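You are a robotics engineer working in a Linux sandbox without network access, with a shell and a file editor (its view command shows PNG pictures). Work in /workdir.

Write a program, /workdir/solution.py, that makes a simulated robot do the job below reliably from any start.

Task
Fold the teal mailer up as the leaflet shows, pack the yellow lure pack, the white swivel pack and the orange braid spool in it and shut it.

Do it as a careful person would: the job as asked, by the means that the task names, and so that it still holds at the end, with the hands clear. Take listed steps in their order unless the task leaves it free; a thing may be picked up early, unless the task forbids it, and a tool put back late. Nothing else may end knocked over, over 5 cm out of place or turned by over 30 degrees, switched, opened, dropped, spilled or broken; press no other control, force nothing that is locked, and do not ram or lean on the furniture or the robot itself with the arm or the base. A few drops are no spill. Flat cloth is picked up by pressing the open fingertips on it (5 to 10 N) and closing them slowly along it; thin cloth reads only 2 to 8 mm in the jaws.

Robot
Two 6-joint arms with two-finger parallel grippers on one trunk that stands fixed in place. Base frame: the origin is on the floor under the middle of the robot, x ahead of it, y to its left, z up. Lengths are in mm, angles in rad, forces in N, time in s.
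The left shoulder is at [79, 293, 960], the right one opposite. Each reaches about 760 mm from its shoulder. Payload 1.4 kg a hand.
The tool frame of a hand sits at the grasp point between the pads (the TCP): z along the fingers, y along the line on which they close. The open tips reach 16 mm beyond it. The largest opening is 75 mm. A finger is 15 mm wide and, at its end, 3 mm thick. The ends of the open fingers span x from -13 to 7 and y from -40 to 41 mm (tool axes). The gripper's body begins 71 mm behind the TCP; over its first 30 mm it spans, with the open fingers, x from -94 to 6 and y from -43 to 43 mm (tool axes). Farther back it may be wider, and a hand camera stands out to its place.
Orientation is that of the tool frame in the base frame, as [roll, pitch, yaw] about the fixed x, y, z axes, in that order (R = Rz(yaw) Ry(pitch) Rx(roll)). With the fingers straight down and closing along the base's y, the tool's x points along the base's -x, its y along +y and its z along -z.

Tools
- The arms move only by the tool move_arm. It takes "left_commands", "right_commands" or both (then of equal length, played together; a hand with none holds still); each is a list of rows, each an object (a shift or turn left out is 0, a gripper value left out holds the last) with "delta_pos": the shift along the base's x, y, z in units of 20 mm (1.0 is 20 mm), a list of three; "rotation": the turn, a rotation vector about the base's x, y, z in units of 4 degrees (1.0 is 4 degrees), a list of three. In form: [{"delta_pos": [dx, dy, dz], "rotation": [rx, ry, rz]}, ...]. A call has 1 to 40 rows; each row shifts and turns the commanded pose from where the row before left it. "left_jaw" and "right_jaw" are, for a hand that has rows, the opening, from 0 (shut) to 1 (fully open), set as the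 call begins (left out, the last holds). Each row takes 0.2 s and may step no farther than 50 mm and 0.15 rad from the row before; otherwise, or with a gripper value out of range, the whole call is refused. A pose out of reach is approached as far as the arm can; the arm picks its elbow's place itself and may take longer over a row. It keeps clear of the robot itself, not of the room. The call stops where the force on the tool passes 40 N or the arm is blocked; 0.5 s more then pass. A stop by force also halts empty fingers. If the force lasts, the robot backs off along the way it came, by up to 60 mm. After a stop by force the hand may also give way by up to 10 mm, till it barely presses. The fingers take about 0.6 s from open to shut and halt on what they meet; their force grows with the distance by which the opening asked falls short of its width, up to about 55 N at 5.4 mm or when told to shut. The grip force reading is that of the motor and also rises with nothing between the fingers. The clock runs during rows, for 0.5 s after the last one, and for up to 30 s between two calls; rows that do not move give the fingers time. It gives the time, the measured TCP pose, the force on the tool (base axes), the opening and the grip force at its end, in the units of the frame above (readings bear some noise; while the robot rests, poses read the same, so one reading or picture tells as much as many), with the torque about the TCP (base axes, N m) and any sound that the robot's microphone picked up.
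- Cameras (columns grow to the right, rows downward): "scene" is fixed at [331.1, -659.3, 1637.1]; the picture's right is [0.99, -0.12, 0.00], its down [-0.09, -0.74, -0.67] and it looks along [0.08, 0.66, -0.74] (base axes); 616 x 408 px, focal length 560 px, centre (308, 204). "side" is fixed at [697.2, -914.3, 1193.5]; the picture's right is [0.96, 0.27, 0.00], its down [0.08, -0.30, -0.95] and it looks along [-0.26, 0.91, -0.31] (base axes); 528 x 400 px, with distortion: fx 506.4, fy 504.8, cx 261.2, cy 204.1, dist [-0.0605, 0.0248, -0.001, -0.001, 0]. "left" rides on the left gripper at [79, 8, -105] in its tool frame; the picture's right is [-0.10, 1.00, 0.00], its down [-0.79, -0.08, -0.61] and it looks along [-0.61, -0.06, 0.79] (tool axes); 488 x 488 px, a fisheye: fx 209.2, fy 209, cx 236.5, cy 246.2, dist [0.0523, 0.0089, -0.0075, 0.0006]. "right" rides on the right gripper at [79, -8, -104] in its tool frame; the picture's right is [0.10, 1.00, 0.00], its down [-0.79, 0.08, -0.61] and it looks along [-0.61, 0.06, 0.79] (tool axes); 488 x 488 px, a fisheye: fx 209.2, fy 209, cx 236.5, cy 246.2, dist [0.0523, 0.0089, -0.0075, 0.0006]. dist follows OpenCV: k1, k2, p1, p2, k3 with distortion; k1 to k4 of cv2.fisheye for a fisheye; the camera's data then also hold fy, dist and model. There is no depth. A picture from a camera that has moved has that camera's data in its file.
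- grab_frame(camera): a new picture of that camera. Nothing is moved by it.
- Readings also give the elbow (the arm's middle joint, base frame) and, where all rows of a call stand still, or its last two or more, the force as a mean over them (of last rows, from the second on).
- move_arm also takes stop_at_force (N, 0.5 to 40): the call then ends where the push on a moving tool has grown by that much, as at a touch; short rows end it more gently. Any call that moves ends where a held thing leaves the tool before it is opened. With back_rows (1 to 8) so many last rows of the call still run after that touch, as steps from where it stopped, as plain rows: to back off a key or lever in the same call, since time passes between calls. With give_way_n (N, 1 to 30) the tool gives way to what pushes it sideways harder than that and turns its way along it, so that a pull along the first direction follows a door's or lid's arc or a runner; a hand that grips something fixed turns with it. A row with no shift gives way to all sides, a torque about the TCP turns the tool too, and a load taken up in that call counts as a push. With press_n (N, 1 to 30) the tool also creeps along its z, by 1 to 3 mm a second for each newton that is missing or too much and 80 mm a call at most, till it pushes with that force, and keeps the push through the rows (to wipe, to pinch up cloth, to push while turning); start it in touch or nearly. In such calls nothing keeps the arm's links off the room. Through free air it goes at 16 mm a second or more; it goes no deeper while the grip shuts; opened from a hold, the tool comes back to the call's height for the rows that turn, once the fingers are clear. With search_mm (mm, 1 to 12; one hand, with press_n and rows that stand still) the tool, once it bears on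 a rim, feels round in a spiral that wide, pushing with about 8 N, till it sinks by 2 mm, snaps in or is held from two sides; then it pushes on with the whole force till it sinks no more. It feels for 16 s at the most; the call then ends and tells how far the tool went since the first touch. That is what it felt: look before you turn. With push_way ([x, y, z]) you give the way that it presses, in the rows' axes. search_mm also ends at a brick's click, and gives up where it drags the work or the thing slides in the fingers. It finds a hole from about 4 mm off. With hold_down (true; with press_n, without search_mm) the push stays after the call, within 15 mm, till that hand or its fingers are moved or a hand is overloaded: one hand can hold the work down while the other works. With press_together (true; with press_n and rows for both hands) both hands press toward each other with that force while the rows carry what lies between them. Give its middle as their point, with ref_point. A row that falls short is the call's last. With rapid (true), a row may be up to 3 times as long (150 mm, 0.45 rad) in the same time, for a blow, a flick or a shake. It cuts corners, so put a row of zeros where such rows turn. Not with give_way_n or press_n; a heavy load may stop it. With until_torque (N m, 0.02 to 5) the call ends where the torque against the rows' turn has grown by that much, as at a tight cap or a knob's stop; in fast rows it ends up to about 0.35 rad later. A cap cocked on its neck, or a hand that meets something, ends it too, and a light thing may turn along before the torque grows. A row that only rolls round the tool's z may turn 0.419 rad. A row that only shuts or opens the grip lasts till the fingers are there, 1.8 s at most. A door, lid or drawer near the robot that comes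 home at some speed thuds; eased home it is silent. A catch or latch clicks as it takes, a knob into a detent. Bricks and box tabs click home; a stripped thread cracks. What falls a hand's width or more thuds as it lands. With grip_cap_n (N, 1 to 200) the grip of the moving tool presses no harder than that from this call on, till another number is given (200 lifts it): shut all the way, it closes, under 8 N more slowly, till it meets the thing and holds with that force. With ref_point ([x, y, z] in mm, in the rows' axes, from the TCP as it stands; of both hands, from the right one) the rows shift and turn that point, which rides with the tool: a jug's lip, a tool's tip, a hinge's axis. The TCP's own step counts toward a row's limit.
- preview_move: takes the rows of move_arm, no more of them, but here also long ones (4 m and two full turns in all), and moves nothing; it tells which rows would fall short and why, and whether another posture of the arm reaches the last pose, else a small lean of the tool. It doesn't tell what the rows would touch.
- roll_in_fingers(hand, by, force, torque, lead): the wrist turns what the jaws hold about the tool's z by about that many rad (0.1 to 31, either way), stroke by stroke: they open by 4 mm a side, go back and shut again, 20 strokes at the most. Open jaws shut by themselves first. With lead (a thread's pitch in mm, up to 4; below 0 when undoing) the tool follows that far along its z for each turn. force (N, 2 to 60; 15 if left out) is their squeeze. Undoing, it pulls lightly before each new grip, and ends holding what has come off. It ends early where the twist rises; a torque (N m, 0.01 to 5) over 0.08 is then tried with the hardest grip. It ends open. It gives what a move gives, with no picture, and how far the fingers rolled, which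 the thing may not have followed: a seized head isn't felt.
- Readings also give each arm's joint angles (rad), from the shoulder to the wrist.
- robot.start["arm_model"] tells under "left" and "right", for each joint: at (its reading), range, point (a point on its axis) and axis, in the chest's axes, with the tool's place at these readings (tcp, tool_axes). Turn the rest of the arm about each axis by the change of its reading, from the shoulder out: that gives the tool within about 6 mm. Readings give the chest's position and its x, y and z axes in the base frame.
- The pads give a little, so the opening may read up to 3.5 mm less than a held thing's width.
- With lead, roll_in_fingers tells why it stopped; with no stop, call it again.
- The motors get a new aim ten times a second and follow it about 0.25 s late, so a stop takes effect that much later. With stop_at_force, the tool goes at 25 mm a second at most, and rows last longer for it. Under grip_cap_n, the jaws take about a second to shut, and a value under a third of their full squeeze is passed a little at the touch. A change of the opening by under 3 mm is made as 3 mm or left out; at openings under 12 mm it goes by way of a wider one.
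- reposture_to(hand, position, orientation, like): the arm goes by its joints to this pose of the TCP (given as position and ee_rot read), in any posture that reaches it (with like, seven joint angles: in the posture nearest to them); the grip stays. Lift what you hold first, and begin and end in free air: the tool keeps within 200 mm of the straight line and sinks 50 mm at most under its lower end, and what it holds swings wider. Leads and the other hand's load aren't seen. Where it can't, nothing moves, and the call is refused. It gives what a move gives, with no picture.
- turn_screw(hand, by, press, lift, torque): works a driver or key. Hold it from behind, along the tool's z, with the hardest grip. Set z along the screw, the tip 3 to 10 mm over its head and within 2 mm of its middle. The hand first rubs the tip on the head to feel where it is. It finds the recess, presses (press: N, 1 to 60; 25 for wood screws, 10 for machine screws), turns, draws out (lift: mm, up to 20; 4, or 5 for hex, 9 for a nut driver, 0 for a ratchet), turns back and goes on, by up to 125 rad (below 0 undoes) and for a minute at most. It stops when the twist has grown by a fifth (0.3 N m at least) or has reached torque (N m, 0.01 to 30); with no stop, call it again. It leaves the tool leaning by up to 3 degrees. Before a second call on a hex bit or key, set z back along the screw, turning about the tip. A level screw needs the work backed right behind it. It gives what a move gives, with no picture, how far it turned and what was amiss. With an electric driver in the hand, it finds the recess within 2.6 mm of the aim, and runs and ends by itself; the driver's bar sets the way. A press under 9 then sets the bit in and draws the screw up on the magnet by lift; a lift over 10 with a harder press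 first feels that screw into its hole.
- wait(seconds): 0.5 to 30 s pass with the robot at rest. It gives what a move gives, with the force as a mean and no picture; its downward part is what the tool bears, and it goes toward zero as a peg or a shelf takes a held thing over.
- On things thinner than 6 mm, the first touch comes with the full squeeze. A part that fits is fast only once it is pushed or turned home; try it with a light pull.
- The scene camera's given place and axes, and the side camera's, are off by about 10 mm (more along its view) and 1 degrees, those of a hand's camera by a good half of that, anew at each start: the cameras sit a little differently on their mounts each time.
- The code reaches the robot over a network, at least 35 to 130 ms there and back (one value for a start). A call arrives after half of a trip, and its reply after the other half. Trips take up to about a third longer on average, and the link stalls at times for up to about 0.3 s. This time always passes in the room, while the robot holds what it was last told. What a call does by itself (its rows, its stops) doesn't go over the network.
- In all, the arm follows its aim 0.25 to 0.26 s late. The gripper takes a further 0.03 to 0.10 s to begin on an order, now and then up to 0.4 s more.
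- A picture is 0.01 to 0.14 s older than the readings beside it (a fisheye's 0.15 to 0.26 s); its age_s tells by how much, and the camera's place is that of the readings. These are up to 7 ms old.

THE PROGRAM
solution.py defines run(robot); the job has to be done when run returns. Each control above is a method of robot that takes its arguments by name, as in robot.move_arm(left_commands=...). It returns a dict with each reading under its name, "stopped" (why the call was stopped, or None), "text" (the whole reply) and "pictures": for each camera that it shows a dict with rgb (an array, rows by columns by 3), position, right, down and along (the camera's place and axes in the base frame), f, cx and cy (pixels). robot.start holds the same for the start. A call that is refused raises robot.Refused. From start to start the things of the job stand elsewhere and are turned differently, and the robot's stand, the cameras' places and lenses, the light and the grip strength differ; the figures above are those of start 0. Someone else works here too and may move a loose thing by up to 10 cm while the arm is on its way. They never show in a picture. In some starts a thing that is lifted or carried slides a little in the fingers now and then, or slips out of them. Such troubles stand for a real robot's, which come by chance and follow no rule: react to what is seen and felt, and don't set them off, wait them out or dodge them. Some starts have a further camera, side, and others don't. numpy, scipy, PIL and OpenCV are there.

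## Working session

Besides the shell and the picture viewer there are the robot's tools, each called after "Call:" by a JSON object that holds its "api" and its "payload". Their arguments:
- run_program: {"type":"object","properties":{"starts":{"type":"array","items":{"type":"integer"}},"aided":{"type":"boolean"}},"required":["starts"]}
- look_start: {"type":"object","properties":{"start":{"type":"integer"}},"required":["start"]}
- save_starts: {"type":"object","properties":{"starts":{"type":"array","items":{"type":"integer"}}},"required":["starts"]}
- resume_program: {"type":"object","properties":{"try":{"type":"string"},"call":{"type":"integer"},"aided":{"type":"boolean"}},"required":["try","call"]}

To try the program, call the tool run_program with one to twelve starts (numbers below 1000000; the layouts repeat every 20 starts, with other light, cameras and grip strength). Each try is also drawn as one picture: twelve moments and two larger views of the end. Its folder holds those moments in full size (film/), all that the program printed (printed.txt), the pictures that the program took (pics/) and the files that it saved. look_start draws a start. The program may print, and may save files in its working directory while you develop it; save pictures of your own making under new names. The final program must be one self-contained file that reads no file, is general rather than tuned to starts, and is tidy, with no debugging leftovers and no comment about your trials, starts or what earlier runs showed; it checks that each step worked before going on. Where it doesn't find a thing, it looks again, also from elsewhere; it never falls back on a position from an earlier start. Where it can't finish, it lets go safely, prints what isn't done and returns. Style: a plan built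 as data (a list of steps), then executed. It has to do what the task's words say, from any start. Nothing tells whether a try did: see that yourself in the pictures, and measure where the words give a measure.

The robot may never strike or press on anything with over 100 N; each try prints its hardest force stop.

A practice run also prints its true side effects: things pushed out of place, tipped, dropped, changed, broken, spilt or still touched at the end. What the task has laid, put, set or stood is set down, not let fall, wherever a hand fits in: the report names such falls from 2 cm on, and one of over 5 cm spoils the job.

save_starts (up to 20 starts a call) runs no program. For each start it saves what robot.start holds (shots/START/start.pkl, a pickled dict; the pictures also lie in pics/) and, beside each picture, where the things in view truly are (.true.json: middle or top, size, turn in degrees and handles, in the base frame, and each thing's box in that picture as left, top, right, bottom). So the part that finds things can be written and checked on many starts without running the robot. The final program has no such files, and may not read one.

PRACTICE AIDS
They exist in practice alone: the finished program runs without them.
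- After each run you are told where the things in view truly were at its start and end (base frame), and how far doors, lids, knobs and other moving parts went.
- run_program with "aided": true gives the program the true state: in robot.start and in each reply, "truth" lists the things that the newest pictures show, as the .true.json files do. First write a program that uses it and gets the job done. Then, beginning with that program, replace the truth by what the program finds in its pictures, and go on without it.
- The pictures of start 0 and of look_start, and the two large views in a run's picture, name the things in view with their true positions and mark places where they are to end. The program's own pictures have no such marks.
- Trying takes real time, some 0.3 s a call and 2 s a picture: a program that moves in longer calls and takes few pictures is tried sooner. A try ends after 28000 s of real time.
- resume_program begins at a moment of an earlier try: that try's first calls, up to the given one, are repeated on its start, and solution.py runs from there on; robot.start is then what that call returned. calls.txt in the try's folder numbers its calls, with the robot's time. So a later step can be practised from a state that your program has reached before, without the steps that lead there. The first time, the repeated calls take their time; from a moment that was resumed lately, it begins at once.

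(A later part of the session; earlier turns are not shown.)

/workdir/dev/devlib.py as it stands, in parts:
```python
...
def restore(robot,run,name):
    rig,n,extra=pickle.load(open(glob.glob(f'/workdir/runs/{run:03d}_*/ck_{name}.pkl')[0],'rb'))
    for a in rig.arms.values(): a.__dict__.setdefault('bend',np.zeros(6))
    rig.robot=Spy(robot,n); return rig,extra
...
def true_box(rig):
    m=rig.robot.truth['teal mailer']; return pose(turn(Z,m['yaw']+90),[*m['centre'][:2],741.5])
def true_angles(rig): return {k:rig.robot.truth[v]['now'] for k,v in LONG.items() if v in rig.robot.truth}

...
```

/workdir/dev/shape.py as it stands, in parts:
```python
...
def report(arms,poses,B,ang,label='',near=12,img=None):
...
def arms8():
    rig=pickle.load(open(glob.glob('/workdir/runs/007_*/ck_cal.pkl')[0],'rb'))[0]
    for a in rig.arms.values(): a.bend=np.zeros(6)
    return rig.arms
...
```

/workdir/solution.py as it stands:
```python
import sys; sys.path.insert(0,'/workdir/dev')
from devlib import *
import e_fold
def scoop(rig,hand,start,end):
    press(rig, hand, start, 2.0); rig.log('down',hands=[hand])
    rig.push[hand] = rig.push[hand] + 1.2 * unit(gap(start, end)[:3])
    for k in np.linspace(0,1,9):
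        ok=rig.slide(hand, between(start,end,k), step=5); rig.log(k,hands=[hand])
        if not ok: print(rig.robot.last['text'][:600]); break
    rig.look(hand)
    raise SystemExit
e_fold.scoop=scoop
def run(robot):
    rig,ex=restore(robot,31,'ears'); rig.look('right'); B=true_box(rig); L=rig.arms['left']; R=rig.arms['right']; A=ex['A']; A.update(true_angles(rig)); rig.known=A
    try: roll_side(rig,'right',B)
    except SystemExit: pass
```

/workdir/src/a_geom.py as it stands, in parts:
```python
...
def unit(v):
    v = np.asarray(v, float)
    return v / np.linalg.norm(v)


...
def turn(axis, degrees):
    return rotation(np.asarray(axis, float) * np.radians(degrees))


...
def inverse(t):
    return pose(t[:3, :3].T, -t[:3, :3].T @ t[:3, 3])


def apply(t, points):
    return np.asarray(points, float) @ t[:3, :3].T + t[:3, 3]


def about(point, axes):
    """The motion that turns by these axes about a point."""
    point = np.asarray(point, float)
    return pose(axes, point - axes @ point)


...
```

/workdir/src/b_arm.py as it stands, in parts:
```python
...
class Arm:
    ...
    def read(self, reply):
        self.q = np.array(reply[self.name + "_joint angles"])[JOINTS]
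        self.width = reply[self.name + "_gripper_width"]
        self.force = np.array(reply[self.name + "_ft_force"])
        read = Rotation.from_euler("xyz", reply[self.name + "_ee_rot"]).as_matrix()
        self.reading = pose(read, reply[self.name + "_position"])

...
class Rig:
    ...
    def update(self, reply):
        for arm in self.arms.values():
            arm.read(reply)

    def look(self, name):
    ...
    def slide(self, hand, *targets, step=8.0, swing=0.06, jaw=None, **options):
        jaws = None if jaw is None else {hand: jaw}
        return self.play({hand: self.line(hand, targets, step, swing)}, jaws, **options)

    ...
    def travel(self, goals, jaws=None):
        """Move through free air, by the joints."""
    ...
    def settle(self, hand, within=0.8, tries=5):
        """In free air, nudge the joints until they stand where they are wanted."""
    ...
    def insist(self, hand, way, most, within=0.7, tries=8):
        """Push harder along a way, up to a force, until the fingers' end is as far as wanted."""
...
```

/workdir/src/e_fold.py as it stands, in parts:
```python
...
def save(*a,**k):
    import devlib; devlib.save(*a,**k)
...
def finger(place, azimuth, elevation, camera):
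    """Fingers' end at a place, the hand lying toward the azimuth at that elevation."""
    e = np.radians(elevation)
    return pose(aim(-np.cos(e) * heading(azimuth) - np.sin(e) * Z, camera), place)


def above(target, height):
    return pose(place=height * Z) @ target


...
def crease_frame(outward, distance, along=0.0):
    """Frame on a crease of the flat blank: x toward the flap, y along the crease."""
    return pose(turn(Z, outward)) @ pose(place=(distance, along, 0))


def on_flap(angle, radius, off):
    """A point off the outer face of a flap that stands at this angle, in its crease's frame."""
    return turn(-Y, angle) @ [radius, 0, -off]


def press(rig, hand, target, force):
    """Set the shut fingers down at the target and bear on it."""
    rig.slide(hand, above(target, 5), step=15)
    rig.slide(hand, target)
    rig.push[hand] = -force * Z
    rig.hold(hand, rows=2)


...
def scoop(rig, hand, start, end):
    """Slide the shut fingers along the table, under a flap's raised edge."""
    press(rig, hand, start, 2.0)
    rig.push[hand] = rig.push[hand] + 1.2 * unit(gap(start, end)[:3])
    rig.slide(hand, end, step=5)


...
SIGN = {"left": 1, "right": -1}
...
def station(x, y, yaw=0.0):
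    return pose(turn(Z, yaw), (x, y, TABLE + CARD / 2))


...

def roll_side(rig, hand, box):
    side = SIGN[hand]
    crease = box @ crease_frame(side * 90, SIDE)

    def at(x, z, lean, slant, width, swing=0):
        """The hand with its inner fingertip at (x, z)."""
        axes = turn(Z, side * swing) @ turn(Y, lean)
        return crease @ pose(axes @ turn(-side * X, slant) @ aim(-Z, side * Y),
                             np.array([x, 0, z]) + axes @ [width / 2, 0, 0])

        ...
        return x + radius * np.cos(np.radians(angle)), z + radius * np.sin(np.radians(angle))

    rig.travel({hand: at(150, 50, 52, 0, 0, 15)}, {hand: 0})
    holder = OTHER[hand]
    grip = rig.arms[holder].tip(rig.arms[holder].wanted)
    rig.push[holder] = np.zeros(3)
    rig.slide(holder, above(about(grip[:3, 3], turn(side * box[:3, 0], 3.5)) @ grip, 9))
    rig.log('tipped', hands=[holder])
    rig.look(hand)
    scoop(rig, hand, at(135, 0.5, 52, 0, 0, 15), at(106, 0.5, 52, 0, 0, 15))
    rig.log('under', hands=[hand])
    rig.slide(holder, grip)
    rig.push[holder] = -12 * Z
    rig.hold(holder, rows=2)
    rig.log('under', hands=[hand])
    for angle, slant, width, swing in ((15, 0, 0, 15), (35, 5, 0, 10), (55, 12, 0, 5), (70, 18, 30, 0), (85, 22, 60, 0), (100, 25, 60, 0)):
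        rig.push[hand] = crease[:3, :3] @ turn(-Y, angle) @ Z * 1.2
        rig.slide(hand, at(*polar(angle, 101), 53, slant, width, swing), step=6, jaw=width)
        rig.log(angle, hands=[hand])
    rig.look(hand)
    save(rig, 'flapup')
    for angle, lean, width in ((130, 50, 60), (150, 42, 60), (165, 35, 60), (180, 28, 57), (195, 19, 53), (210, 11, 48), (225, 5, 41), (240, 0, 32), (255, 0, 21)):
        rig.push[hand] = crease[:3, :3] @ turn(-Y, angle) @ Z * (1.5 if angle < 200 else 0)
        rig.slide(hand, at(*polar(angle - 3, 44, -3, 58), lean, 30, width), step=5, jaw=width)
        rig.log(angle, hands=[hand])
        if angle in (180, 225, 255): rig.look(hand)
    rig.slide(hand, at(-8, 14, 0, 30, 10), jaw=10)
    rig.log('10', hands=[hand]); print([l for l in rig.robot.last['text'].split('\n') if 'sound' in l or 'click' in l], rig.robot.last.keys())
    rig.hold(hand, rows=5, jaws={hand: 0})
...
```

```bash
cd /workdir; cat dev/shape.py dev/clear.py dev/mont.py; cat runs/028_start8/solution.py; echo ------; cat runs/029_start8/solution.py; echo -----; cat runs/031_start8/solution.py; echo ----; cat runs/024_start8/solution.py
```

```text
from devlib import *
from scipy.spatial import ConvexHull
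def box(x,y,z): return np.array([[a,b,c] for a in x for b in y for c in z],float)
def cyl(a,b,r,n=10):
    a,b=np.array(a,float),np.array(b,float); d=unit(b-a); e=unit(np.cross(d,[.3,.5,.8])); f=np.cross(d,e)
    ring=np.array([np.cos(t)*e+np.sin(t)*f for t in np.arange(n)*2*np.pi/n])*r
    return np.r_[a+ring,b+ring]
SEC=[(0,-5.5,2.5),(-20,-25,6),(-30,-34,9),(-47,-50,15),(-70,-90,25)]
def hand_parts(w,hand):
    P=[]
    for s in (1,-1):
        for (z0,x0,t0),(z1,x1,t1) in zip(SEC,SEC[1:]):
            P.append(np.r_[box((x0,6),(s*w/2,s*(w/2+t0)),(z0,)),box((x1,6),(s*w/2,s*(w/2+t1)),(z1,))])
        P.append(box((-105,6),(s*w/2,s*(w/2+25)),(-70,-86)))
    P.append(box((-94,6),(-43,43),(-86,-106)))
    P.append(cyl((-44,0,-106),(-44,0,-212),31))
    sy=8 if hand=='left' else -8
    P.append(box((-14,80),(-6,10) if hand=='left' else (-10,6),(-126,-138))); P.append(box((70,102),(sy-14,sy+14),(-114,-144)))
    return P
def arm_parts(arm,q,w):
    t=arm.tip(q); P=[apply(t,p) for p in hand_parts(w,arm.name)]
    _,p,ax=arm.chain(q+arm.offsets); p=apply(arm.stand,p)
    c5=apply(t,[-44,0,-182])
    P.append(cyl(c5+ax[4]*-88,c5+ax[4]*35,32) if (p[4]-c5)@ax[4]<0 else cyl(c5+ax[4]*88,c5-ax[4]*35,32))
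    P.append(cyl(p[4],p[3],35)); P.append(cyl(p[3]-ax[3]*38,p[3]+ax[3]*38,34))
    P.append(cyl(p[3],p[2]+unit(np.cross(ax[2],p[3]-p[2]))*0,32)); P.append(cyl(p[2],p[1],36))
    return P
def draw(im,view,parts,col,s=1):
    for p in parts:
        px=view.project(p)*s; cv2.polylines(im,[cv2.convexHull(np.round(px*4).astype(np.int32))],True,col,1,cv2.LINE_AA,2)

from scipy.spatial import cKDTree
def cloud(parts,d=4):
    out=[]
    for p in parts:
        h=ConvexHull(p)
        for a,b,c in p[h.simplices]:
            n=int(max(np.linalg.norm(b-a),np.linalg.norm(c-a))/d)+1
            i,j=np.meshgrid(range(n+1),range(n+1)); k=i+j<=n
            out.append(a+np.outer(i[k],b-a)/n+np.outer(j[k],c-a)/n)
    out=np.vstack(out); return out[np.unique(np.round(out/(d*.6)).astype(int),axis=0,return_index=True)[1]]
def box_parts(B,ang):
    P=panel_poses(ang)
    return {n:apply(B@P[n],[(u,v,z) for u,v in PANELS[n][3] for z in (-1.45,1.45)]) for n in PANELS}
def report(arms,poses,B,ang,label='',near=12,img=None):
    "poses: hand -> (pose,width)"
    C={}; txt=label+':'; allp={}
    for h,(t,w) in poses.items():
        q=arms[h].reach(t)
        if q is None: txt+=f' {h} UNREACHABLE'; parts=[apply(t,p) for p in hand_parts(w,h)]
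        else:
            parts=arm_parts(arms[h],q,w); lim=np.minimum(q-arms[h].limits[:,0],arms[h].limits[:,1]-q); txt+=f' {h[0]}[j{lim.argmin()} {lim.min():.2f} el {q[2]:.1f}]'
        allp[h]=parts; c=C[h]=cloud(parts[:-1]); body=c[np.linalg.norm(c-t[:3,3],axis=1)>(22+w/2)]
        plat=np.linalg.norm(np.maximum(np.maximum(c-[150,400,890],[-150,-400,800]-c),0),axis=1).min()
        board=np.linalg.norm(np.maximum(np.maximum(c-[560,-78,772],[270,-300,700]-c),0),axis=1).min()
        txt+=f' tab {body[:,2].min()-740:.0f}'+(f' PLAT {plat:.0f}' if plat<70 else '')+(f' BOARD {board:.0f}' if board<25 else '')+(f' XMAX {c[:,0].max():.0f}' if c[:,0].max()>630 else '')
        tr=cKDTree(body)
        for n,p in box_parts(B,ang).items():
            d=tr.query(cloud([p]))[0].min()
            if d<near and p[:,2].max()>746: txt+=f' {n}={d:.0f}'
        txt+=' |'
    if len(C)==2: txt+=f' hands {cKDTree(C["left"]).query(C["right"])[0].min():.0f}'
    print(txt)
    if img is not None:
        row=[]
        for ax in ((-Y,X),(-Y,Z),(X,Z)):
            im=np.full((300,400,3),255,np.uint8); c=B[:3,3]+[0,0,120]
            def px(p): return np.round(np.c_[(p-c)@ax[0],-(p-c)@ax[1]]*.6+[200,150]).astype(np.int32)
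            for p in box_parts(B,ang).values(): cv2.polylines(im,[cv2.convexHull(px(p))],True,(140,140,0),1,cv2.LINE_AA)
            for h in allp:
                for p in allp[h]: cv2.polylines(im,[cv2.convexHull(px(p))],True,(0,0,200) if h=='left' else (200,0,0),1,cv2.LINE_AA)
            cv2.putText(im,label,(2,12),0,.45,(0,0,0)); row.append(im)
        img.append(np.hstack(row))
def arms8():
    rig=pickle.load(open(glob.glob('/workdir/runs/007_*/ck_cal.pkl')[0],'rb'))[0]
    for a in rig.arms.values(): a.bend=np.zeros(6)
    return rig.arms
def lean(az,e): return -(np.cos(np.radians(e))*heading(az)+np.sin(np.radians(e))*Z)
"clear.py RUN [first last]: close approaches on each logged path"
import sys; sys.path.insert(0,'/workdir/dev')
from shape import *
d=sorted(glob.glob(f'/workdir/runs/{int(sys.argv[1]):03d}_*'))[0]; lo,hi=(map(int,sys.argv[2:4]) if len(sys.argv)>3 else (0,1e9))
near=float(os.environ.get('NEAR',12)); only=os.environ.get('ONLY','')
arms=pickle.load(open(d+'/arms.pkl','rb')); f=open(d+'/paths.pkl','rb')
NAMES=(['fing']*4+['bar'])*2+['body','wrist','bracket','cam','j5','j45','j4','fore','upper']
cache={}
def clouds(arm,q,w):
    k=(arm.name,round(w/4))
    if k not in cache: cache[k]=[cloud([p],6) for p in hand_parts(w,arm.name)]
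    t=arm.tip(q); P=[apply(t,c) for c in cache[k]]+[cloud([p],14) for p in arm_parts(arm,q,w)[len(cache[k]):]]
    return np.vstack(P),np.concatenate([[n]*len(p) for n,p in zip(NAMES,P)])
while True:
    try: r=pickle.load(f)
    except EOFError: break
    if not lo<=r['n']<=hi or only not in r['where']: continue
    bp={n:cloud([p],4) for n,p in box_parts(r['B'],r['A']).items() if p[:,2].max()>746}
    tr=cKDTree(np.vstack(list(bp.values()))) if bp else None; nm=np.concatenate([[n]*len(p) for n,p in bp.items()]) if bp else None
    out={}
    def note(k,v,i):
        if v<near and v<out.get(k,(99,))[0]: out[k]=(v,i)
    for h,p in r['paths'].items():
        if np.abs(p[-1]-p[0]).max()<1e-6 and len(p)<4: continue
        o='left' if h=='right' else 'right'; oc=cKDTree(clouds(arms[o],r['q'][o],r['w'][o])[0])
        for i,q in enumerate(p):
            c,parts=clouds(arms[h],q,r['w'][h]); i=f'{i}/{len(p)-1}'
            if tr:
                dd,j=tr.query(c,distance_upper_bound=near)
                for k in np.nonzero(dd<near)[0]: note(f'{h[0]}.{parts[k]}-{nm[j[k]]}',dd[k],i)
            dd=oc.query(c,distance_upper_bound=near)[0]; note(f'{h[0]}.{parts[dd.argmin()]}-OTHER',dd.min(),i)
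            k=c[:,2].argmin()
            if parts[k]!='fing': note(f'{h[0]}.{parts[k]}-TABLE',c[k,2]-740,i)
            for n,a,b in (('PLAT',[-150,-400,800],[150,400,890]),('BOARD',[300,-290,700],[530,-110,772]),('LEAF',[640,-200,700],[900,600,1000])):
                cc=c[parts!='upper']; note(f'{h[0]}-{n}',np.linalg.norm(np.maximum(np.maximum(cc-b,a-cc),0),axis=1).min(),i)
    if out: print(r['n'],r['where'],'|',' '.join(f'{k}={v:.0f}@{i}' for k,(v,i) in out.items()))
import sys
from PIL import Image, ImageDraw
def mont(files,out,cols=3,scale=1.0,crop=None):
    ims=[]
    for f in files:
        im=Image.open(f).convert('RGB')
        if crop: im=im.crop(crop)
        if scale!=1: im=im.resize((int(im.width*scale),int(im.height*scale)),Image.LANCZOS)
        d=ImageDraw.Draw(im); d.rectangle((0,0,130,11),fill=(0,0,0)); d.text((1,0),f.split('/')[-1][:-4],fill=(255,255,0))
        ims.append(im)
    w=max(i.width for i in ims);h=max(i.height for i in ims)
    rows=(len(ims)+cols-1)//cols
    W=Image.new('RGB',(w*min(cols,len(ims)),h*rows))
    for k,im in enumerate(ims): W.paste(im,((k%cols)*w,(k//cols)*h))
    W.save(out)
if __name__=='__main__':
    import argparse
    a=argparse.ArgumentParser(); a.add_argument('f',nargs='+'); a.add_argument('-o',default='/workdir/tmp/a.png'); a.add_argument('-c',type=int,default=3); a.add_argument('-s',type=float,default=1); a.add_argument('-k',default=None)
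    a=a.parse_args(); mont(a.f,a.o,a.c,a.s,tuple(map(int,a.k.split(','))) if a.k else None)
import sys; sys.path.insert(0,'/workdir/dev')
from devlib import *
def run(robot):
    rig,ex=restore(robot,24,'turned'); rig.look('left'); B=true_box(rig); L=rig.arms['left']
    T=lambda *a: B@finger(*a)
    rig.slide('left',above(L.tip(),50),step=20)
    start_flap(rig,'left',B@crease_frame(180,54,-25),58,25,24,10,-Y)
    rig.log('set'); rig.look('left'); B=true_box(rig)
    start_flap(rig,'left',B@crease_frame(0,216),51.5,20,22,9,Y)
    rig.log('set'); rig.look('left'); B=true_box(rig)
    rig.travel({'left':T([290,0,60],0,35,Y)},{'left':0})
    h=T([-25,0,3.5],170,38,Y)
    rig.travel({'right':above(h,60)},{'right':0}); press(rig,'right',h,18); rig.log('hold',hands=['right'])
    rig.slide('left',T([280,0,2],0,35,Y)); rig.settle('left'); rig.look('left'); rig.log('pre')
    save(rig,'scoop')
    rig.slide('left',T([245,0,2],0,35,Y),step=5); rig.log('under')
    C=B@crease_frame(0,54)
    n=sweep(rig,'left',C,((3,170,35),(5,148,35),(20,144,33),(42,140,28),(50,105,28),(60,72,28),(90,70,35),(120,70,45),(135,70,50),(143,70,55)),200,Y)
    print(rig.insist('left',n,9),rig.push['left']); rig.log('ins')
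    rig.update(rig.robot.wait(seconds=20)); rig.log('20s')
    rig.verbose=False
    sweep(rig,'left',C,((120,70,45),(90,70,35),(60,80,30)),0,Y)
    let_up(rig,'right',70)
    rig.verbose=True
    rig.look('left'); rig.look('right'); rig.log('end')
    save(rig,'back')
    B=true_box(rig); C=B@crease_frame(180,54,45)
    rig.slide('right',C@finger([75,0,60],-5,38,-Y),step=20)
    rig.slide('left',T([130,30,160],0,45,Y),step=25)
    h=T([14,55,1.5],90,88,Y)
    rig.travel({'left':T([110,55,250],0,80,Y)}); rig.travel({'left':above(h,245)}); press(rig,'left',h,18); rig.log('hold')
    rig.slide('right',C@finger([72,0,2],-5,38,-Y)); rig.settle('right'); rig.look('right');  rig.log('pre',hands=['right'])
    rig.slide('right',C@finger([45,0,2],-5,38,-Y),step=4); rig.log('under',hands=['right'])
    n=sweep(rig,'right',C,((15,44,36),(35,44,33),(60,44,33),(90,44,35),(120,44,38),(135,44,40),(142,44,42)),200,-Y,-5)
    print(rig.insist('right',n,12),rig.push['right']); rig.log('ins',hands=['right'])
    rig.look('left'); rig.look('right'); rig.look('scene')
    rig.update(rig.robot.wait(seconds=15)); rig.log('20s')
    rig.verbose=False
    sweep(rig,'right',C,((120,44,38),(90,44,35),(60,60,35)),0,-Y,-5)
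    rig.verbose=True
    let_up(rig,'left',100); rig.look('left'); rig.log('end')
    save(rig,'walls')
------
import sys; sys.path.insert(0,'/workdir/dev')
from devlib import *
def run(robot):
    rig,ex=restore(robot,28,'back'); rig.look('left'); B=true_box(rig); L=rig.arms['left']
    T=lambda *a: B@finger(*a)
    C=B@crease_frame(180,54,-25)
    rig.slide('right',C@finger([75,0,60],-5,38,-Y),step=20)
    rig.slide('left',T([130,30,160],0,45,Y),step=25)
    h=T([20,25,1.5],90,90,Y)
    rig.travel({'left':T([110,55,250],0,80,Y)}); rig.travel({'left':above(h,245)}); press(rig,'left',h,22); rig.log('hold')
    rig.slide('right',C@finger([72,0,2],-5,38,-Y)); rig.settle('right'); rig.look('right');  rig.log('pre',hands=['right'])
    rig.slide('right',C@finger([48,0,2],-5,38,-Y),step=4); rig.log('under',hands=['right'])
    f=sweep(rig,'right',C,arc((15,48,36),(45,48,33),(90,48,35),(142,44,42)),-Y,-5,2,10)
    print(rig.insist('right',unit(rig.push['right']),12),rig.push['right']); rig.log('ins',hands=['right'])
    rig.look('left'); rig.look('right'); rig.look('scene')
    rig.update(rig.robot.wait(seconds=15)); rig.log('20s')
    rig.verbose=False
    sweep(rig,'right',C,((120,44,38),(90,44,35),(60,60,35)),-Y,-5)
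    rig.verbose=True
    let_up(rig,'left',100); rig.look('left'); rig.log('end')
    save(rig,'walls')
-----
import sys; sys.path.insert(0,'/workdir/dev')
from devlib import *
def run(robot):
    rig,ex=restore(robot,29,'walls'); rig.look('left'); B=true_box(rig); L=rig.arms['left']; R=rig.arms['right']; A=true_angles(rig)
    rig.slide('right',above(R.tip(),60),step=20); rig.travel({'right':PARK['right']})
    take_hold(rig,'left',B,A,30,0); carry(rig,'left',B,station(420,205)); let_go(rig,'left')
    rig.look('left'); B=true_box(rig); A.update(true_angles(rig)); rig.log('turned')
    save(rig,'yaw0',A=A)
    take_hold(rig,'left',B,A); rig.push['left']=-12*Z; rig.hold('left',rows=2); rig.look('right'); rig.log('hold'); B=true_box(rig); A.update(true_angles(rig))
    fold_ear(rig,'right',B,A,'front',128); rig.look('right')
    fold_ear(rig,'right',B,A,'back',128); rig.look('right'); rig.log('end')
    save(rig,'ears',A=A)
----
import sys; sys.path.insert(0,'/workdir/dev')
from devlib import *
def run(robot):
    rig,ex=restore(robot,7,'cal'); B=ex['B']; L=rig.arms['left']
    def pr(*a): print(*a,L.tip()[:3,3],L.force,angles(rig))
    def down(p):
        d=np.r_[p[:2]-L.points[0,:2],0]; r=np.linalg.norm(d); d/=r
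        t=np.radians(np.clip((r-400)*.2,0,35)); return pose(aim(d*np.sin(t)-Z*np.cos(t),-d),[*p[:2],p[2]+5.5*np.sin(t)])
    def drag(to):
        B=true_box(rig); p=B[:3,3]+[0,0,1.5]; d=np.r_[np.array(to)-p[:2],0]
        rig.travel({'left':down(p+[0,0,40])},{'left':0}); rig.slide('left',down(p+[0,0,4]),down(p)); rig.push['left']=np.array([0,0,-6.]); rig.hold('left'); pr('press')
        rig.push['left']=np.array([0,0,-6.])+3*unit(d)
        for k in (.5,1): rig.slide('left',down(p+d*k),step=5); pr('drag')
        rig.push['left']=np.array([0,0,-6.]); rig.hold('left'); pr()
        rig.push['left']=np.zeros(3); rig.slide('left',down(p+d+[0,0,40])); pr()
    def push(by):
        B=true_box(rig); c=apply(B,[-70,0,0])
        def P(a,v,z): return down(apply(about(c,turn(Z,a))@B,[175,v,z-1.5]))
        rig.travel({'left':P(0,-145,40)},{'left':0}); rig.slide('left',P(0,-145,4),P(0,-145,0)); rig.push['left']=np.array([0,0,-3.]); rig.hold('left'); pr('press')
        for a in np.linspace(0,by,4):
            rig.push['left']=np.array([0,0,-3.])+1.5*(about(c,turn(Z,a))@B)[:3,1]
            rig.slide('left',P(a,-134,0),step=5); pr(a); print('   ',apply(inverse(true_box(rig)),L.tip()[:3,3]))
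        rig.push['left']=np.zeros(3); rig.slide('left',P(by,-140,40)); pr()
    rig.look('left'); push(50); drag((380,150)); push(105-yaw_of(true_box(rig))); drag((395,160))
    rig.look('left'); pr()
    save(rig,'turned')
```

View /workdir/start0/pics/000_scene.png

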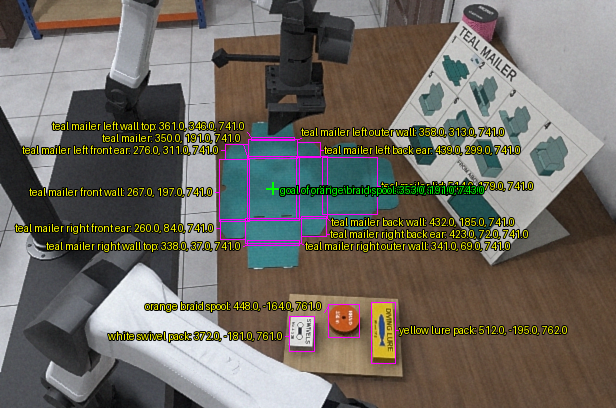

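```bash
cd /workdir; python - <<'E'
import re
s=open('src/e_fold.py').read()
s=s.replace('''    """Slide the shut fingers along the table, under a flap's raised edge."""
    press(rig, hand, start, 2.0)
    rig.push[hand] = rig.push[hand] + 1.2 * unit(gap(start, end)[:3])
    rig.slide(hand, end, step=5)
''','''    """Slide the shut fingers just over the table, under a flap's raised edge."""
    rig.slide(hand, above(start, 6), step=15)
    rig.slide(hand, start)
    rig.settle(hand)
    rig.slide(hand, end, step=5)
''')
s=s.replace("scoop(rig, hand, at(135, 0.5, 52, 0, 0, 15), at(106, 0.5, 52, 0, 0, 15))","scoop(rig, hand, at(135, 4, 52, 0, 0, 15), at(106, 4, 52, 0, 0, 15))")
open('src/e_fold.py','w').write(s)
E
cat > solution.py <<'E'
import sys; sys.path.insert(0,'/workdir/dev')
from devlib import *
def run(robot):
    rig,ex=restore(robot,31,'ears'); rig.look('right'); B=true_box(rig); L=rig.arms['left']; R=rig.arms['right']; A=ex['A']; A.update(true_angles(rig)); rig.known=A
    roll_side(rig,'right',B)
E
```

```text
(no output)
```

Call:
{"api": "resume_program", "payload": {"try": "031_start8", "call": 271, "aided": true}}

```text
start 8: the program ran to its end; ended at 534 s after 35 calls; force stops 0; side effects: order front is still touched; order right inner is still touched; picture: runs/037_start8/film.png
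truly, at the start (base frame, mm): teal mailer middle [347.0, 160.0, 741.0], turned -90.0 degrees; yellow lure pack middle [494.0, -191.0, 762.0], turned -89.0 degrees; teal mailer inside top [351.0, 160.0, 743.0], turned -90.0 degrees; white swivel pack middle [354.0, -203.0, 761.0], turned -89.0 degrees; orange braid spool middle [426.0, -172.0, 761.0], turned -89.0 degrees; teal mailer right inner wall middle [348.0, -27.0, 741.0], turned to 0.0 degrees (shut 90.0, open 0.0); teal mailer front wall middle [264.0, 160.0, 741.0], turned to 0.0 degrees (shut 90.0, open 0.0); teal mailer right wall top middle [348.0, 5.0, 741.0], turned to 0.0 degrees (shut 90.0, open 0.0); order board middle [426.0, -192.0, 746.0], turned -89.0 degrees; teal mailer right front ear middle [266.0, 46.0, 741.0], turned to -0.0 degrees (shut 90.0, open 0.0); teal mailer right outer wall middle [348.0, 37.0, 741.0], turned to -0.0 degrees (shut 90.0, open 0.0); teal mailer back wall middle [430.0, 160.0, 741.0], turned to -0.0 degrees (shut 90.0, open 0.0); teal mailer left front ear middle [265.0, 273.0, 741.0], turned to -0.0 degrees (shut 90.0, open 0.0); teal mailer left outer wall middle [347.0, 282.0, 741.0], turned to -0.0 degrees (shut 90.0, open 0.0); teal mailer right back ear middle [429.0, 47.0, 741.0], turned to 0.0 degrees (shut 90.0, open 0.0); teal mailer left wall top middle [346.0, 315.0, 741.0], turned to 0.0 degrees (shut 90.0, open 0.0)
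truly, at the end (base frame, mm): teal mailer middle [425.0, 211.0, 742.0], turned -89.0 degrees; yellow lure pack middle [494.0, -191.0, 762.0], turned -89.0 degrees; teal mailer inside top [429.0, 211.0, 743.0], turned -89.0 degrees; white swivel pack middle [354.0, -203.0, 761.0], turned -89.0 degrees; orange braid spool middle [426.0, -172.0, 761.0], turned -89.0 degrees; teal mailer right wall top middle [426.0, 117.0, 802.0], turned to 38.9 degrees (shut 90.0, open 0.0); teal mailer right inner wall middle [426.0, 141.0, 787.0], turned to 92.6 degrees (shut 90.0, open 0.0); teal mailer right outer wall middle [426.0, 116.0, 771.0], turned to 87.6 degrees (shut 90.0, open 0.0); teal mailer right front ear middle [392.0, 120.0, 772.0], turned to 89.0 degrees (shut 90.0, open 0.0); teal mailer right back ear middle [467.0, 121.0, 775.0], turned to 88.5 degrees (shut 90.0, open 0.0); teal mailer left front ear middle [365.0, 323.0, 769.0], turned to -0.7 degrees (shut 90.0, open 0.0); teal mailer front wall middle [367.0, 210.0, 770.0], turned to 82.5 degrees (shut 90.0, open 0.0); teal mailer left outer wall middle [422.0, 333.0, 742.0], turned to 0.8 degrees (shut 90.0, open 0.0); teal mailer right lid wing middle [515.0, 109.0, 847.0], turned to 0.1 degrees (shut 90.0, open 0.0); teal mailer back wall middle [488.0, 212.0, 769.0], turned to 71.4 degrees (shut 90.0, open 0.0); teal mailer left wall top middle [422.0, 365.0, 742.0], turned to -0.0 degrees (shut 90.0, open 0.0)
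truly, parts that move: teal mailer right inner wall turns from 90 (shut) to 0 (open) degrees: 0 at the start, 0 to 114.2 on the way, 92.6 at the end; teal mailer front wall turns from 90 (shut) to 0 (open) degrees: 0 at the start, 0 to 82.8 on the way, 82.5 at the end; teal mailer right wall top turns from 90 (shut) to 0 (open) degrees: 0 at the start, 0 to 62.4 on the way, 38.9 at the end; teal mailer right front ear turns from 90 (shut) to 0 (open) degrees: -0 at the start, -0 to 98 on the way, 89 at the end; teal mailer right outer wall turns from 90 (shut) to 0 (open) degrees: -0 at the start, -0.8 to 91.3 on the way, 87.6 at the end; teal mailer back wall turns from 90 (shut) to 0 (open) degrees: -0 at the start, -0 to 71.4 on the way, 71.4 at the end; teal mailer left front ear turns from 90 (shut) to 0 (open) degrees: -0 at the start, -0.8 to -0 on the way, -0.7 at the end; teal mailer left outer wall turns from 90 (shut) to 0 (open) degrees: -0 at the start, -0 to 2 on the way, 0.8 at the end
tipped l -59,57,39 m 0,2,-2 w3 f 0,-1,-2 box 424,207,6 0 t3 B=70 F=80 LOW=2
under r 2,-210,1 m 0,-6,-3 w0 f -2,-3,1 box 424,210,7 0 t4 RBE=76 RFE=83
under r -1,-210,1 m 1,-5,-4 w0 f -2,-4,1 box 424,211,1 1 F=83 RIW=2 ROW=4 RWT=2
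15 r 1,-202,24 m 3,-5,-1 w0 f 1,-4,-2 box 424,211,1 1 RIW=8 ROW=10 RWT=8
35 r 2,-183,59 m 3,-1,2 w0 f 1,-1,-1 box 424,211,1 1 RIW=9 ROW=28 RWT=10
55 r -2,-156,82 m 0,1,0 w0 f 0,-1,-2 box 424,211,1 1 RIW=7 ROW=49 RWT=8
70 r -1,-142,85 m -1,1,1 w30 f 0,-2,1 box 424,211,1 1 RBE=79 RFE=84 ROW=66
85 r -3,-124,80 m -3,2,3 w60 f 0,-1,1 box 424,211,1 1 RBE=86 RFE=88 RIW=6 ROW=81 RWT=6
100 r -1,-102,76 m -1,-2,0 w60 f -2,-4,2 box 424,211,1 1 RBE=91 RFE=90 RIW=10 ROW=90 RWT=12
CHECKPOINT flapup call 290
130 r 1,-89,74 m 1,0,3 w60 f -1,-3,3 box 424,211,1 1 RBE=94 RFE=96 RIW=13 RWT=25
150 r 2,-81,65 m 1,0,3 w60 f -1,-3,3 box 424,211,1 1 RBE=97 RFE=98 RWT=44
165 r 2,-78,58 m 1,0,3 w60 f -2,-4,3 box 424,211,1 1 RBE=100 RIW=15 RWT=58
180 r 2,-77,51 m 1,0,3 w57 f -3,-3,3 box 424,211,1 1 RFE=92 RIW=28 RWT=62
195 r 4,-74,49 m 3,4,8 w53 f -2,-2,4 box 424,211,0 1 RIW=36
210 r 5,-73,48 m 4,8,14 w48 f -3,-3,4 box 424,211,0 1 RIW=50 RWT=58
225 r 5,-75,43 m 4,8,16 w41 f -3,-4,2 box 424,211,0 1 RBE=97 RIW=67 RWT=53
240 r 6,-80,41 m 5,8,20 w32 f -3,-3,5 box 424,211,0 1 RBE=95 RIW=87 RWT=46
255 r 6,-84,41 m 8,7,26 w24 f 1,2,5 box 424,211,0 1 RBE=92 RFE=90 RIW=105 RWT=39
10 r 4,-86,41 m 7,9,28 w19 f 1,1,7 box 425,211,0 1 RBE=89 RIW=114 RWT=36
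[] dict_keys(['stopped', 'text', 't', 'left_position', 'left_ee_rot', 'left_ft_force', 'left_torque', 'left_gripper_width', 'left_grasp_force', 'left_joint angles', 'left_elbow', 'right_position', 'right_ee_rot', 'right_ft_force', 'right_torque', 'right_gripper_width', 'right_grasp_force', 'right_joint angles', 'right_elbow', "right joints allow a turn about the tool's z of", 'chest position', 'chest axes', 'truth', 'pictures'])
0 r 4,-86,41 m 7,9,28 w19 f 1,2,6 box 425,211,0 1 
[]
open r 5,-82,42 m 8,12,28 w40 f 0,1,2 box 425,211,1 1 RIW=93 ROW=88 RWT=39
```

```bash
cd /workdir; ls runs/037_start8/pics runs/037_start8/film; python dev/mont.py runs/037_start8/pics/*right.png -c 3 -s 0.9; python dev/clear.py 37
```

```text
runs/037_start8/film:
00_498s.png
01_498s.png
02_498s.png
03_525s.png
04_525s.png
05_525s.png
06_525s.png
07_525s.png
08_525s.png
09_534s.png
10_534s.png
11_534s.png

runs/037_start8/pics:
321_right.json
321_right.png
322_right.json
322_right.png
325_right.json
325_right.png
340_right.json
340_right.png
345_right.json
345_right.png
350_right.json
350_right.png
353_right.json
353_right.png
357_right.json
357_right.png
273 run:5 roll_side:186 | l.fing-front=0@2/2
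275 run:5 roll_side:189 scoop:77 | r-BOARD=0@3/3
276 run:5 roll_side:189 scoop:78 | r-BOARD=0@0/1
280 run:5 roll_side:189 scoop:80 | r-BOARD=0@0/6
281 run:5 roll_side:191 | l.fing-front=0@2/2
283 run:5 roll_side:197 | r.fing-right inner=0@0/4 r-BOARD=0@0/4
284 run:5 roll_side:197 | r.fing-right inner=0@1/6
285 run:5 roll_side:197 | r.fing-right inner=0@0/6
286 run:5 roll_side:197 | r.fing-right inner=2@0/3
287 run:5 roll_side:197 | r.fing-right inner=0@1/3
288 run:5 roll_side:197 | r.fing-right inner=0@5/5
290 run:5 roll_side:203 | r.fing-right inner=0@3/3 r.fing-right outer=11@3/3
291 run:5 roll_side:203 | r.fing-right inner=0@3/3 r.fing-right outer=7@3/3
292 run:5 roll_side:203 | r.fing-right inner=0@2/3 r.fing-right outer=7@3/3
293 run:5 roll_side:203 | r.fing-right inner=0@3/3 r.fing-right outer=6@0/3
295 run:5 roll_side:203 | r.fing-right inner=0@1/3 r.fing-right outer=4@0/3
296 run:5 roll_side:203 | r.fing-right inner=0@3/3 r.fing-right outer=5@0/3
297 run:5 roll_side:203 | r.fing-right inner=0@2/2 r.fing-right outer=5@0/2
299 run:5 roll_side:203 | r.fing-right inner=0@1/2 r.fing-right outer=3@0/2 r.fing-right rim=11@0/2 r.fing-right back ear=11@2/2
300 run:5 roll_side:203 | r.fing-right inner=0@2/2 r.fing-right back ear=4@2/2 r.fing-right front ear=5@2/2 r.fing-right outer=3@0/2 r.fing-right rim=5@0/2
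302 run:5 roll_side:206 | r.fing-right outer=1@1/1 r.fing-right inner=0@0/1 r.fing-right back ear=3@1/1 r.fing-right front ear=1@1/1 r.fing-right rim=0@1/1 r.bar-right inner=8@1/1 r.bar-right rim=8@1/1
303 run:5 roll_side:208 | r.fing-right outer=0@0/5 r.fing-right front ear=0@0/5 r.fing-right inner=0@0/5 r.fing-right rim=0@0/5 r.bar-right rim=8@0/5 r.bar-right inner=8@0/5
304 run:5 roll_side:210 | r.fing-right inner=0@0/3
```

View /workdir/runs/037_start8/film.png

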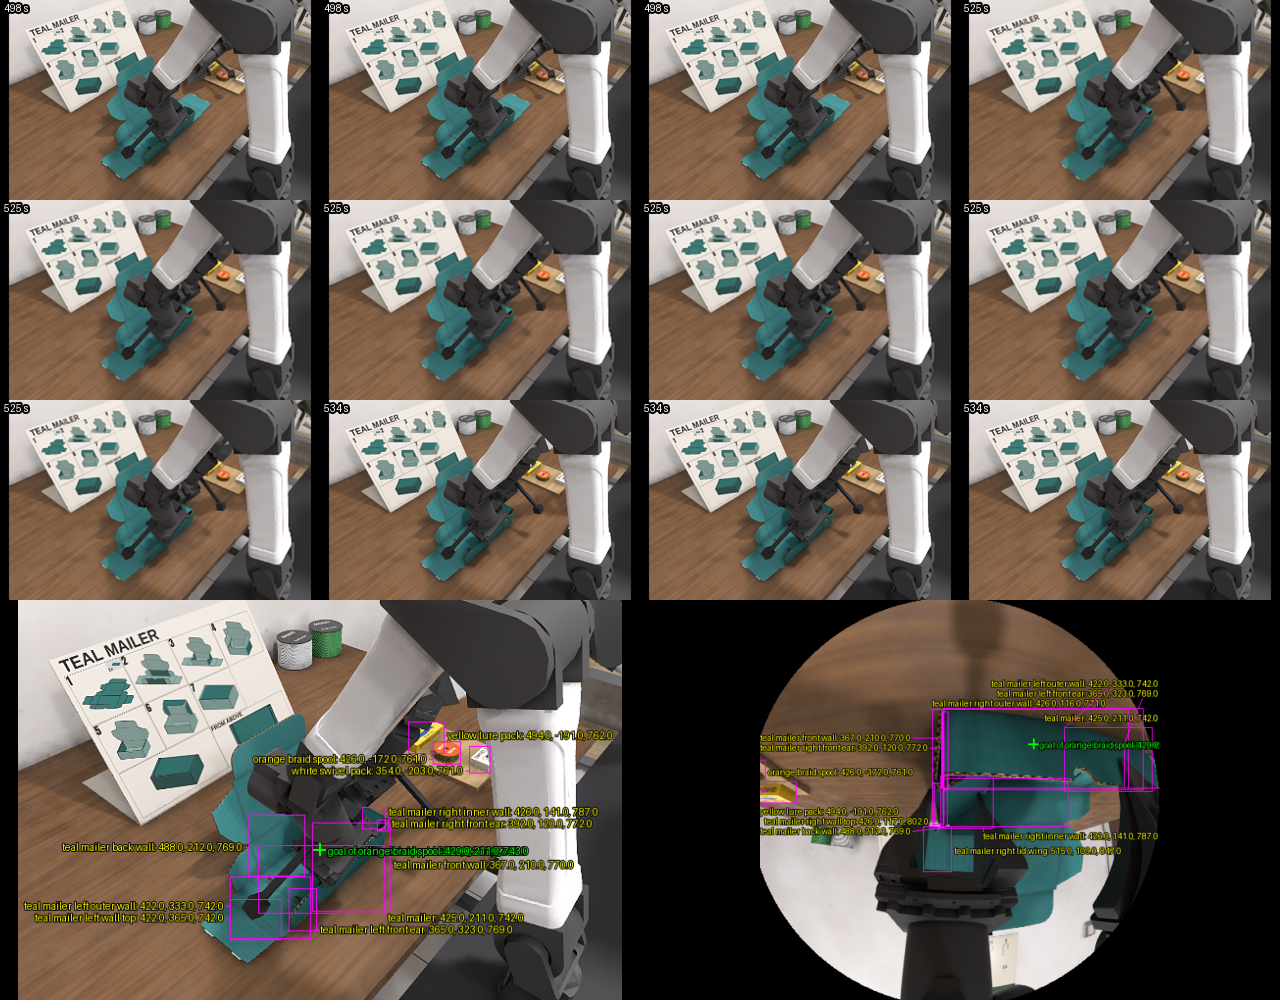

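View /workdir/tmp/a.png

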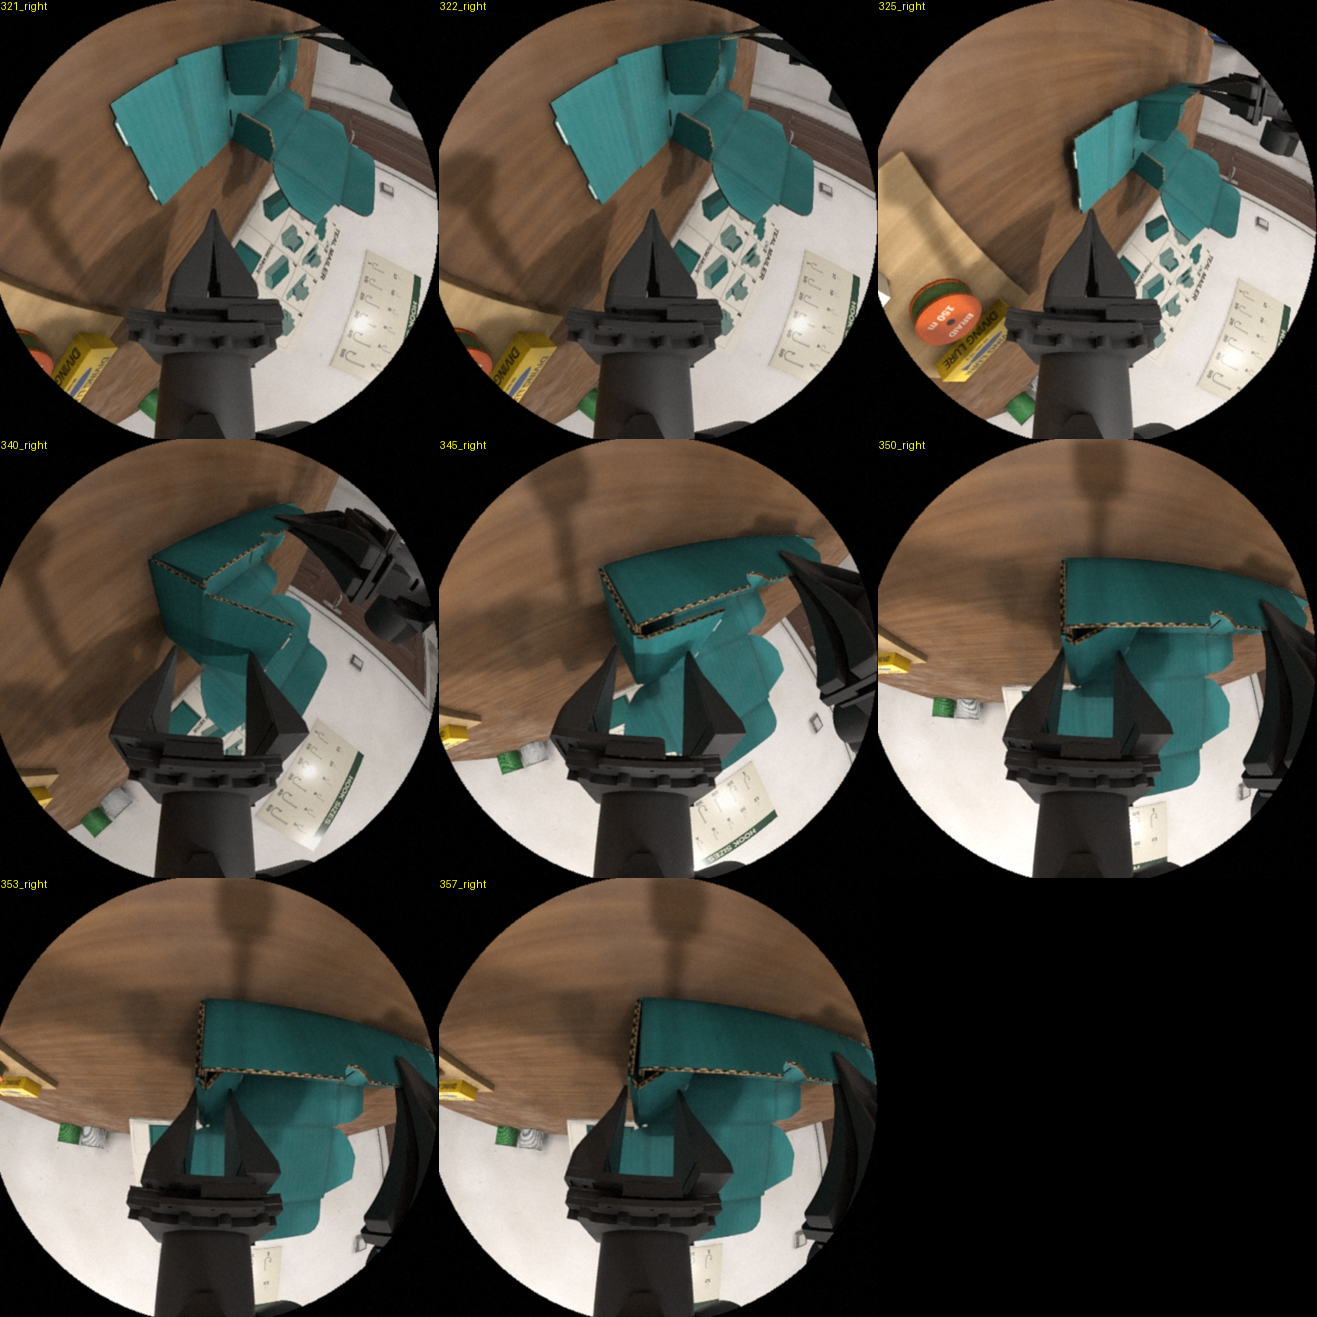

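```bash
cd /workdir; cat > tmp/pc.py <<'E'
import sys; sys.path.insert(0,'/workdir/dev')
from shape import *
arms=arms8()
for st,hand in (((420,205),'right'),((400,205),'right'),((420,130),'left')):
  B=station(*st); side=SIGN[hand]
  for az in (90,80):
    for el in (25,35):
      for b,v in ((70,78),(93,78)):
        ang={'front':89,'back':b,**{f'{h} {e} ear':80 for h in HANDS for e in('front','back')}}
        P=B@crease_frame(0,54)
        p=apply(P,on_flap(b,40,8)+[0,side*v,0])
        t=finger(p,side*az,el,-X)
        report(arms,{hand:(t,0)},B,ang,f'{st} {az} {el} {b}',near=10)
E
python tmp/pc.py
```

```text
(420, 205) 90 25 70: r[j4 0.61 el 1.0] tab 34 back=5 right back ear=3 right wing=3 |
(420, 205) 90 25 93: r[j4 0.62 el 1.2] tab 39 back=7 right back ear=6 right wing=4 |
(420, 205) 90 35 70: r[j4 0.74 el 0.9] tab 40 back=2 lid=10 right back ear=1 right wing=0 |
(420, 205) 90 35 93: r[j4 0.75 el 1.0] tab 45 back=3 lid=10 right back ear=3 right wing=2 |
(420, 205) 80 25 70: right UNREACHABLE tab 27 back=5 right back ear=4 right wing=3 |
(420, 205) 80 25 93: r[j4 0.49 el 0.7] tab 33 XMAX 637 back=9 right back ear=8 right wing=8 |
(420, 205) 80 35 70: right UNREACHABLE tab 38 back=3 right back ear=1 right wing=0 |
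(420, 205) 80 35 93: r[j2 0.41 el 0.4] tab 44 XMAX 638 back=6 right back ear=7 right wing=6 |
(400, 205) 90 25 70: r[j4 0.62 el 1.2] tab 34 back=5 right back ear=3 right wing=3 |
(400, 205) 90 25 93: r[j4 0.63 el 1.3] tab 39 back=7 right back ear=6 right wing=4 |
(400, 205) 90 35 70: r[j4 0.75 el 1.1] tab 40 back=2 lid=10 right back ear=1 right wing=0 |
(400, 205) 90 35 93: r[j4 0.76 el 1.2] tab 45 back=2 lid=10 right back ear=3 right wing=2 |
(400, 205) 80 25 70: r[j4 0.50 el 0.8] tab 28 XMAX 632 back=5 right back ear=4 right wing=3 |
(400, 205) 80 25 93: r[j4 0.50 el 1.0] tab 33 back=7 right back ear=7 right wing=8 |
(400, 205) 80 35 70: r[j2 0.54 el 0.6] tab 38 XMAX 632 back=2 lid=10 right back ear=2 right wing=0 |
(400, 205) 80 35 93: r[j4 0.66 el 0.8] tab 44 back=6 right back ear=7 right wing=6 |
(420, 130) 90 25 70: l[j3 0.28 el 0.9] tab 34 XMAX 633 back=5 left back ear=3 left wing=3 |
(420, 130) 90 25 93: l[j3 0.35 el 1.0] tab 39 back=5 left back ear=4 left wing=4 |
(420, 130) 90 35 70: l[j3 0.45 el 1.0] tab 40 XMAX 632 back=2 lid=10 left back ear=1 left wing=0 |
(420, 130) 90 35 93: l[j3 0.50 el 1.2] tab 45 back=3 left back ear=4 left wing=2 |
(420, 130) 80 25 70: left UNREACHABLE tab 27 back=6 left back ear=5 left wing=3 |
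(420, 130) 80 25 93: left UNREACHABLE tab 33 back=7 left back ear=7 left wing=8 |
(420, 130) 80 35 70: left UNREACHABLE tab 38 back=3 left back ear=1 left wing=0 |
(420, 130) 80 35 93: l[j3 0.11 el 0.8] tab 44 XMAX 643 back=5 left back ear=6 left wing=6 |
```

```bash
cd /workdir; python - <<'E'
s=open('src/e_fold.py').read()
s=s.replace('''def roll_side(''','''def nudge_back_wall(rig, hand, box):
    """Push the back wall upright from behind, at its end."""
    side = SIGN[hand]

    def touch(angle, along):
        place = apply(crease_frame(0, FRONT), on_flap(angle, 36, 7) + (0, side * along, 0))
        return box @ finger(place, side * 90, 26, -X)

    rig.travel({hand: above(touch(58, 150), 20)}, {hand: 0})
    rig.slide(hand, touch(58, 100), touch(58, 80), step=12)
    rig.log('behind', hands=[hand])
    rig.slide(hand, touch(94, 80), step=4)
    rig.log('nudge', hands=[hand])
    rig.insist(hand, -box[:3, 0], 6)
    rig.log('nudge', hands=[hand])
    rig.push[hand] = np.zeros(3)
    rig.slide(hand, touch(68, 80), above(touch(68, 150), 20))
    rig.log('off', hands=[hand])


def roll_side(''')
s=s.replace("    rig.look(hand)\n    save(rig, 'flapup')","    save(rig, 'flapup')")
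open('src/e_fold.py','w').write(s)
E
cat > solution.py <<'E'
import sys; sys.path.insert(0,'/workdir/dev')
from devlib import *
def run(robot):
    rig,ex=restore(robot,31,'ears'); rig.look('right'); B=true_box(rig); L=rig.arms['left']; R=rig.arms['right']; A=ex['A']; A.update(true_angles(rig)); rig.known=A
    rig.slide('left',B@about((-54,0,0),turn(Y,7))@inverse(B)@L.tip(L.wanted)); rig.log('F')
    nudge_back_wall(rig,'right',B)
    save(rig,'nudged',A=A)
    roll_side(rig,'right',B)
E
```

```text
(no output)
```

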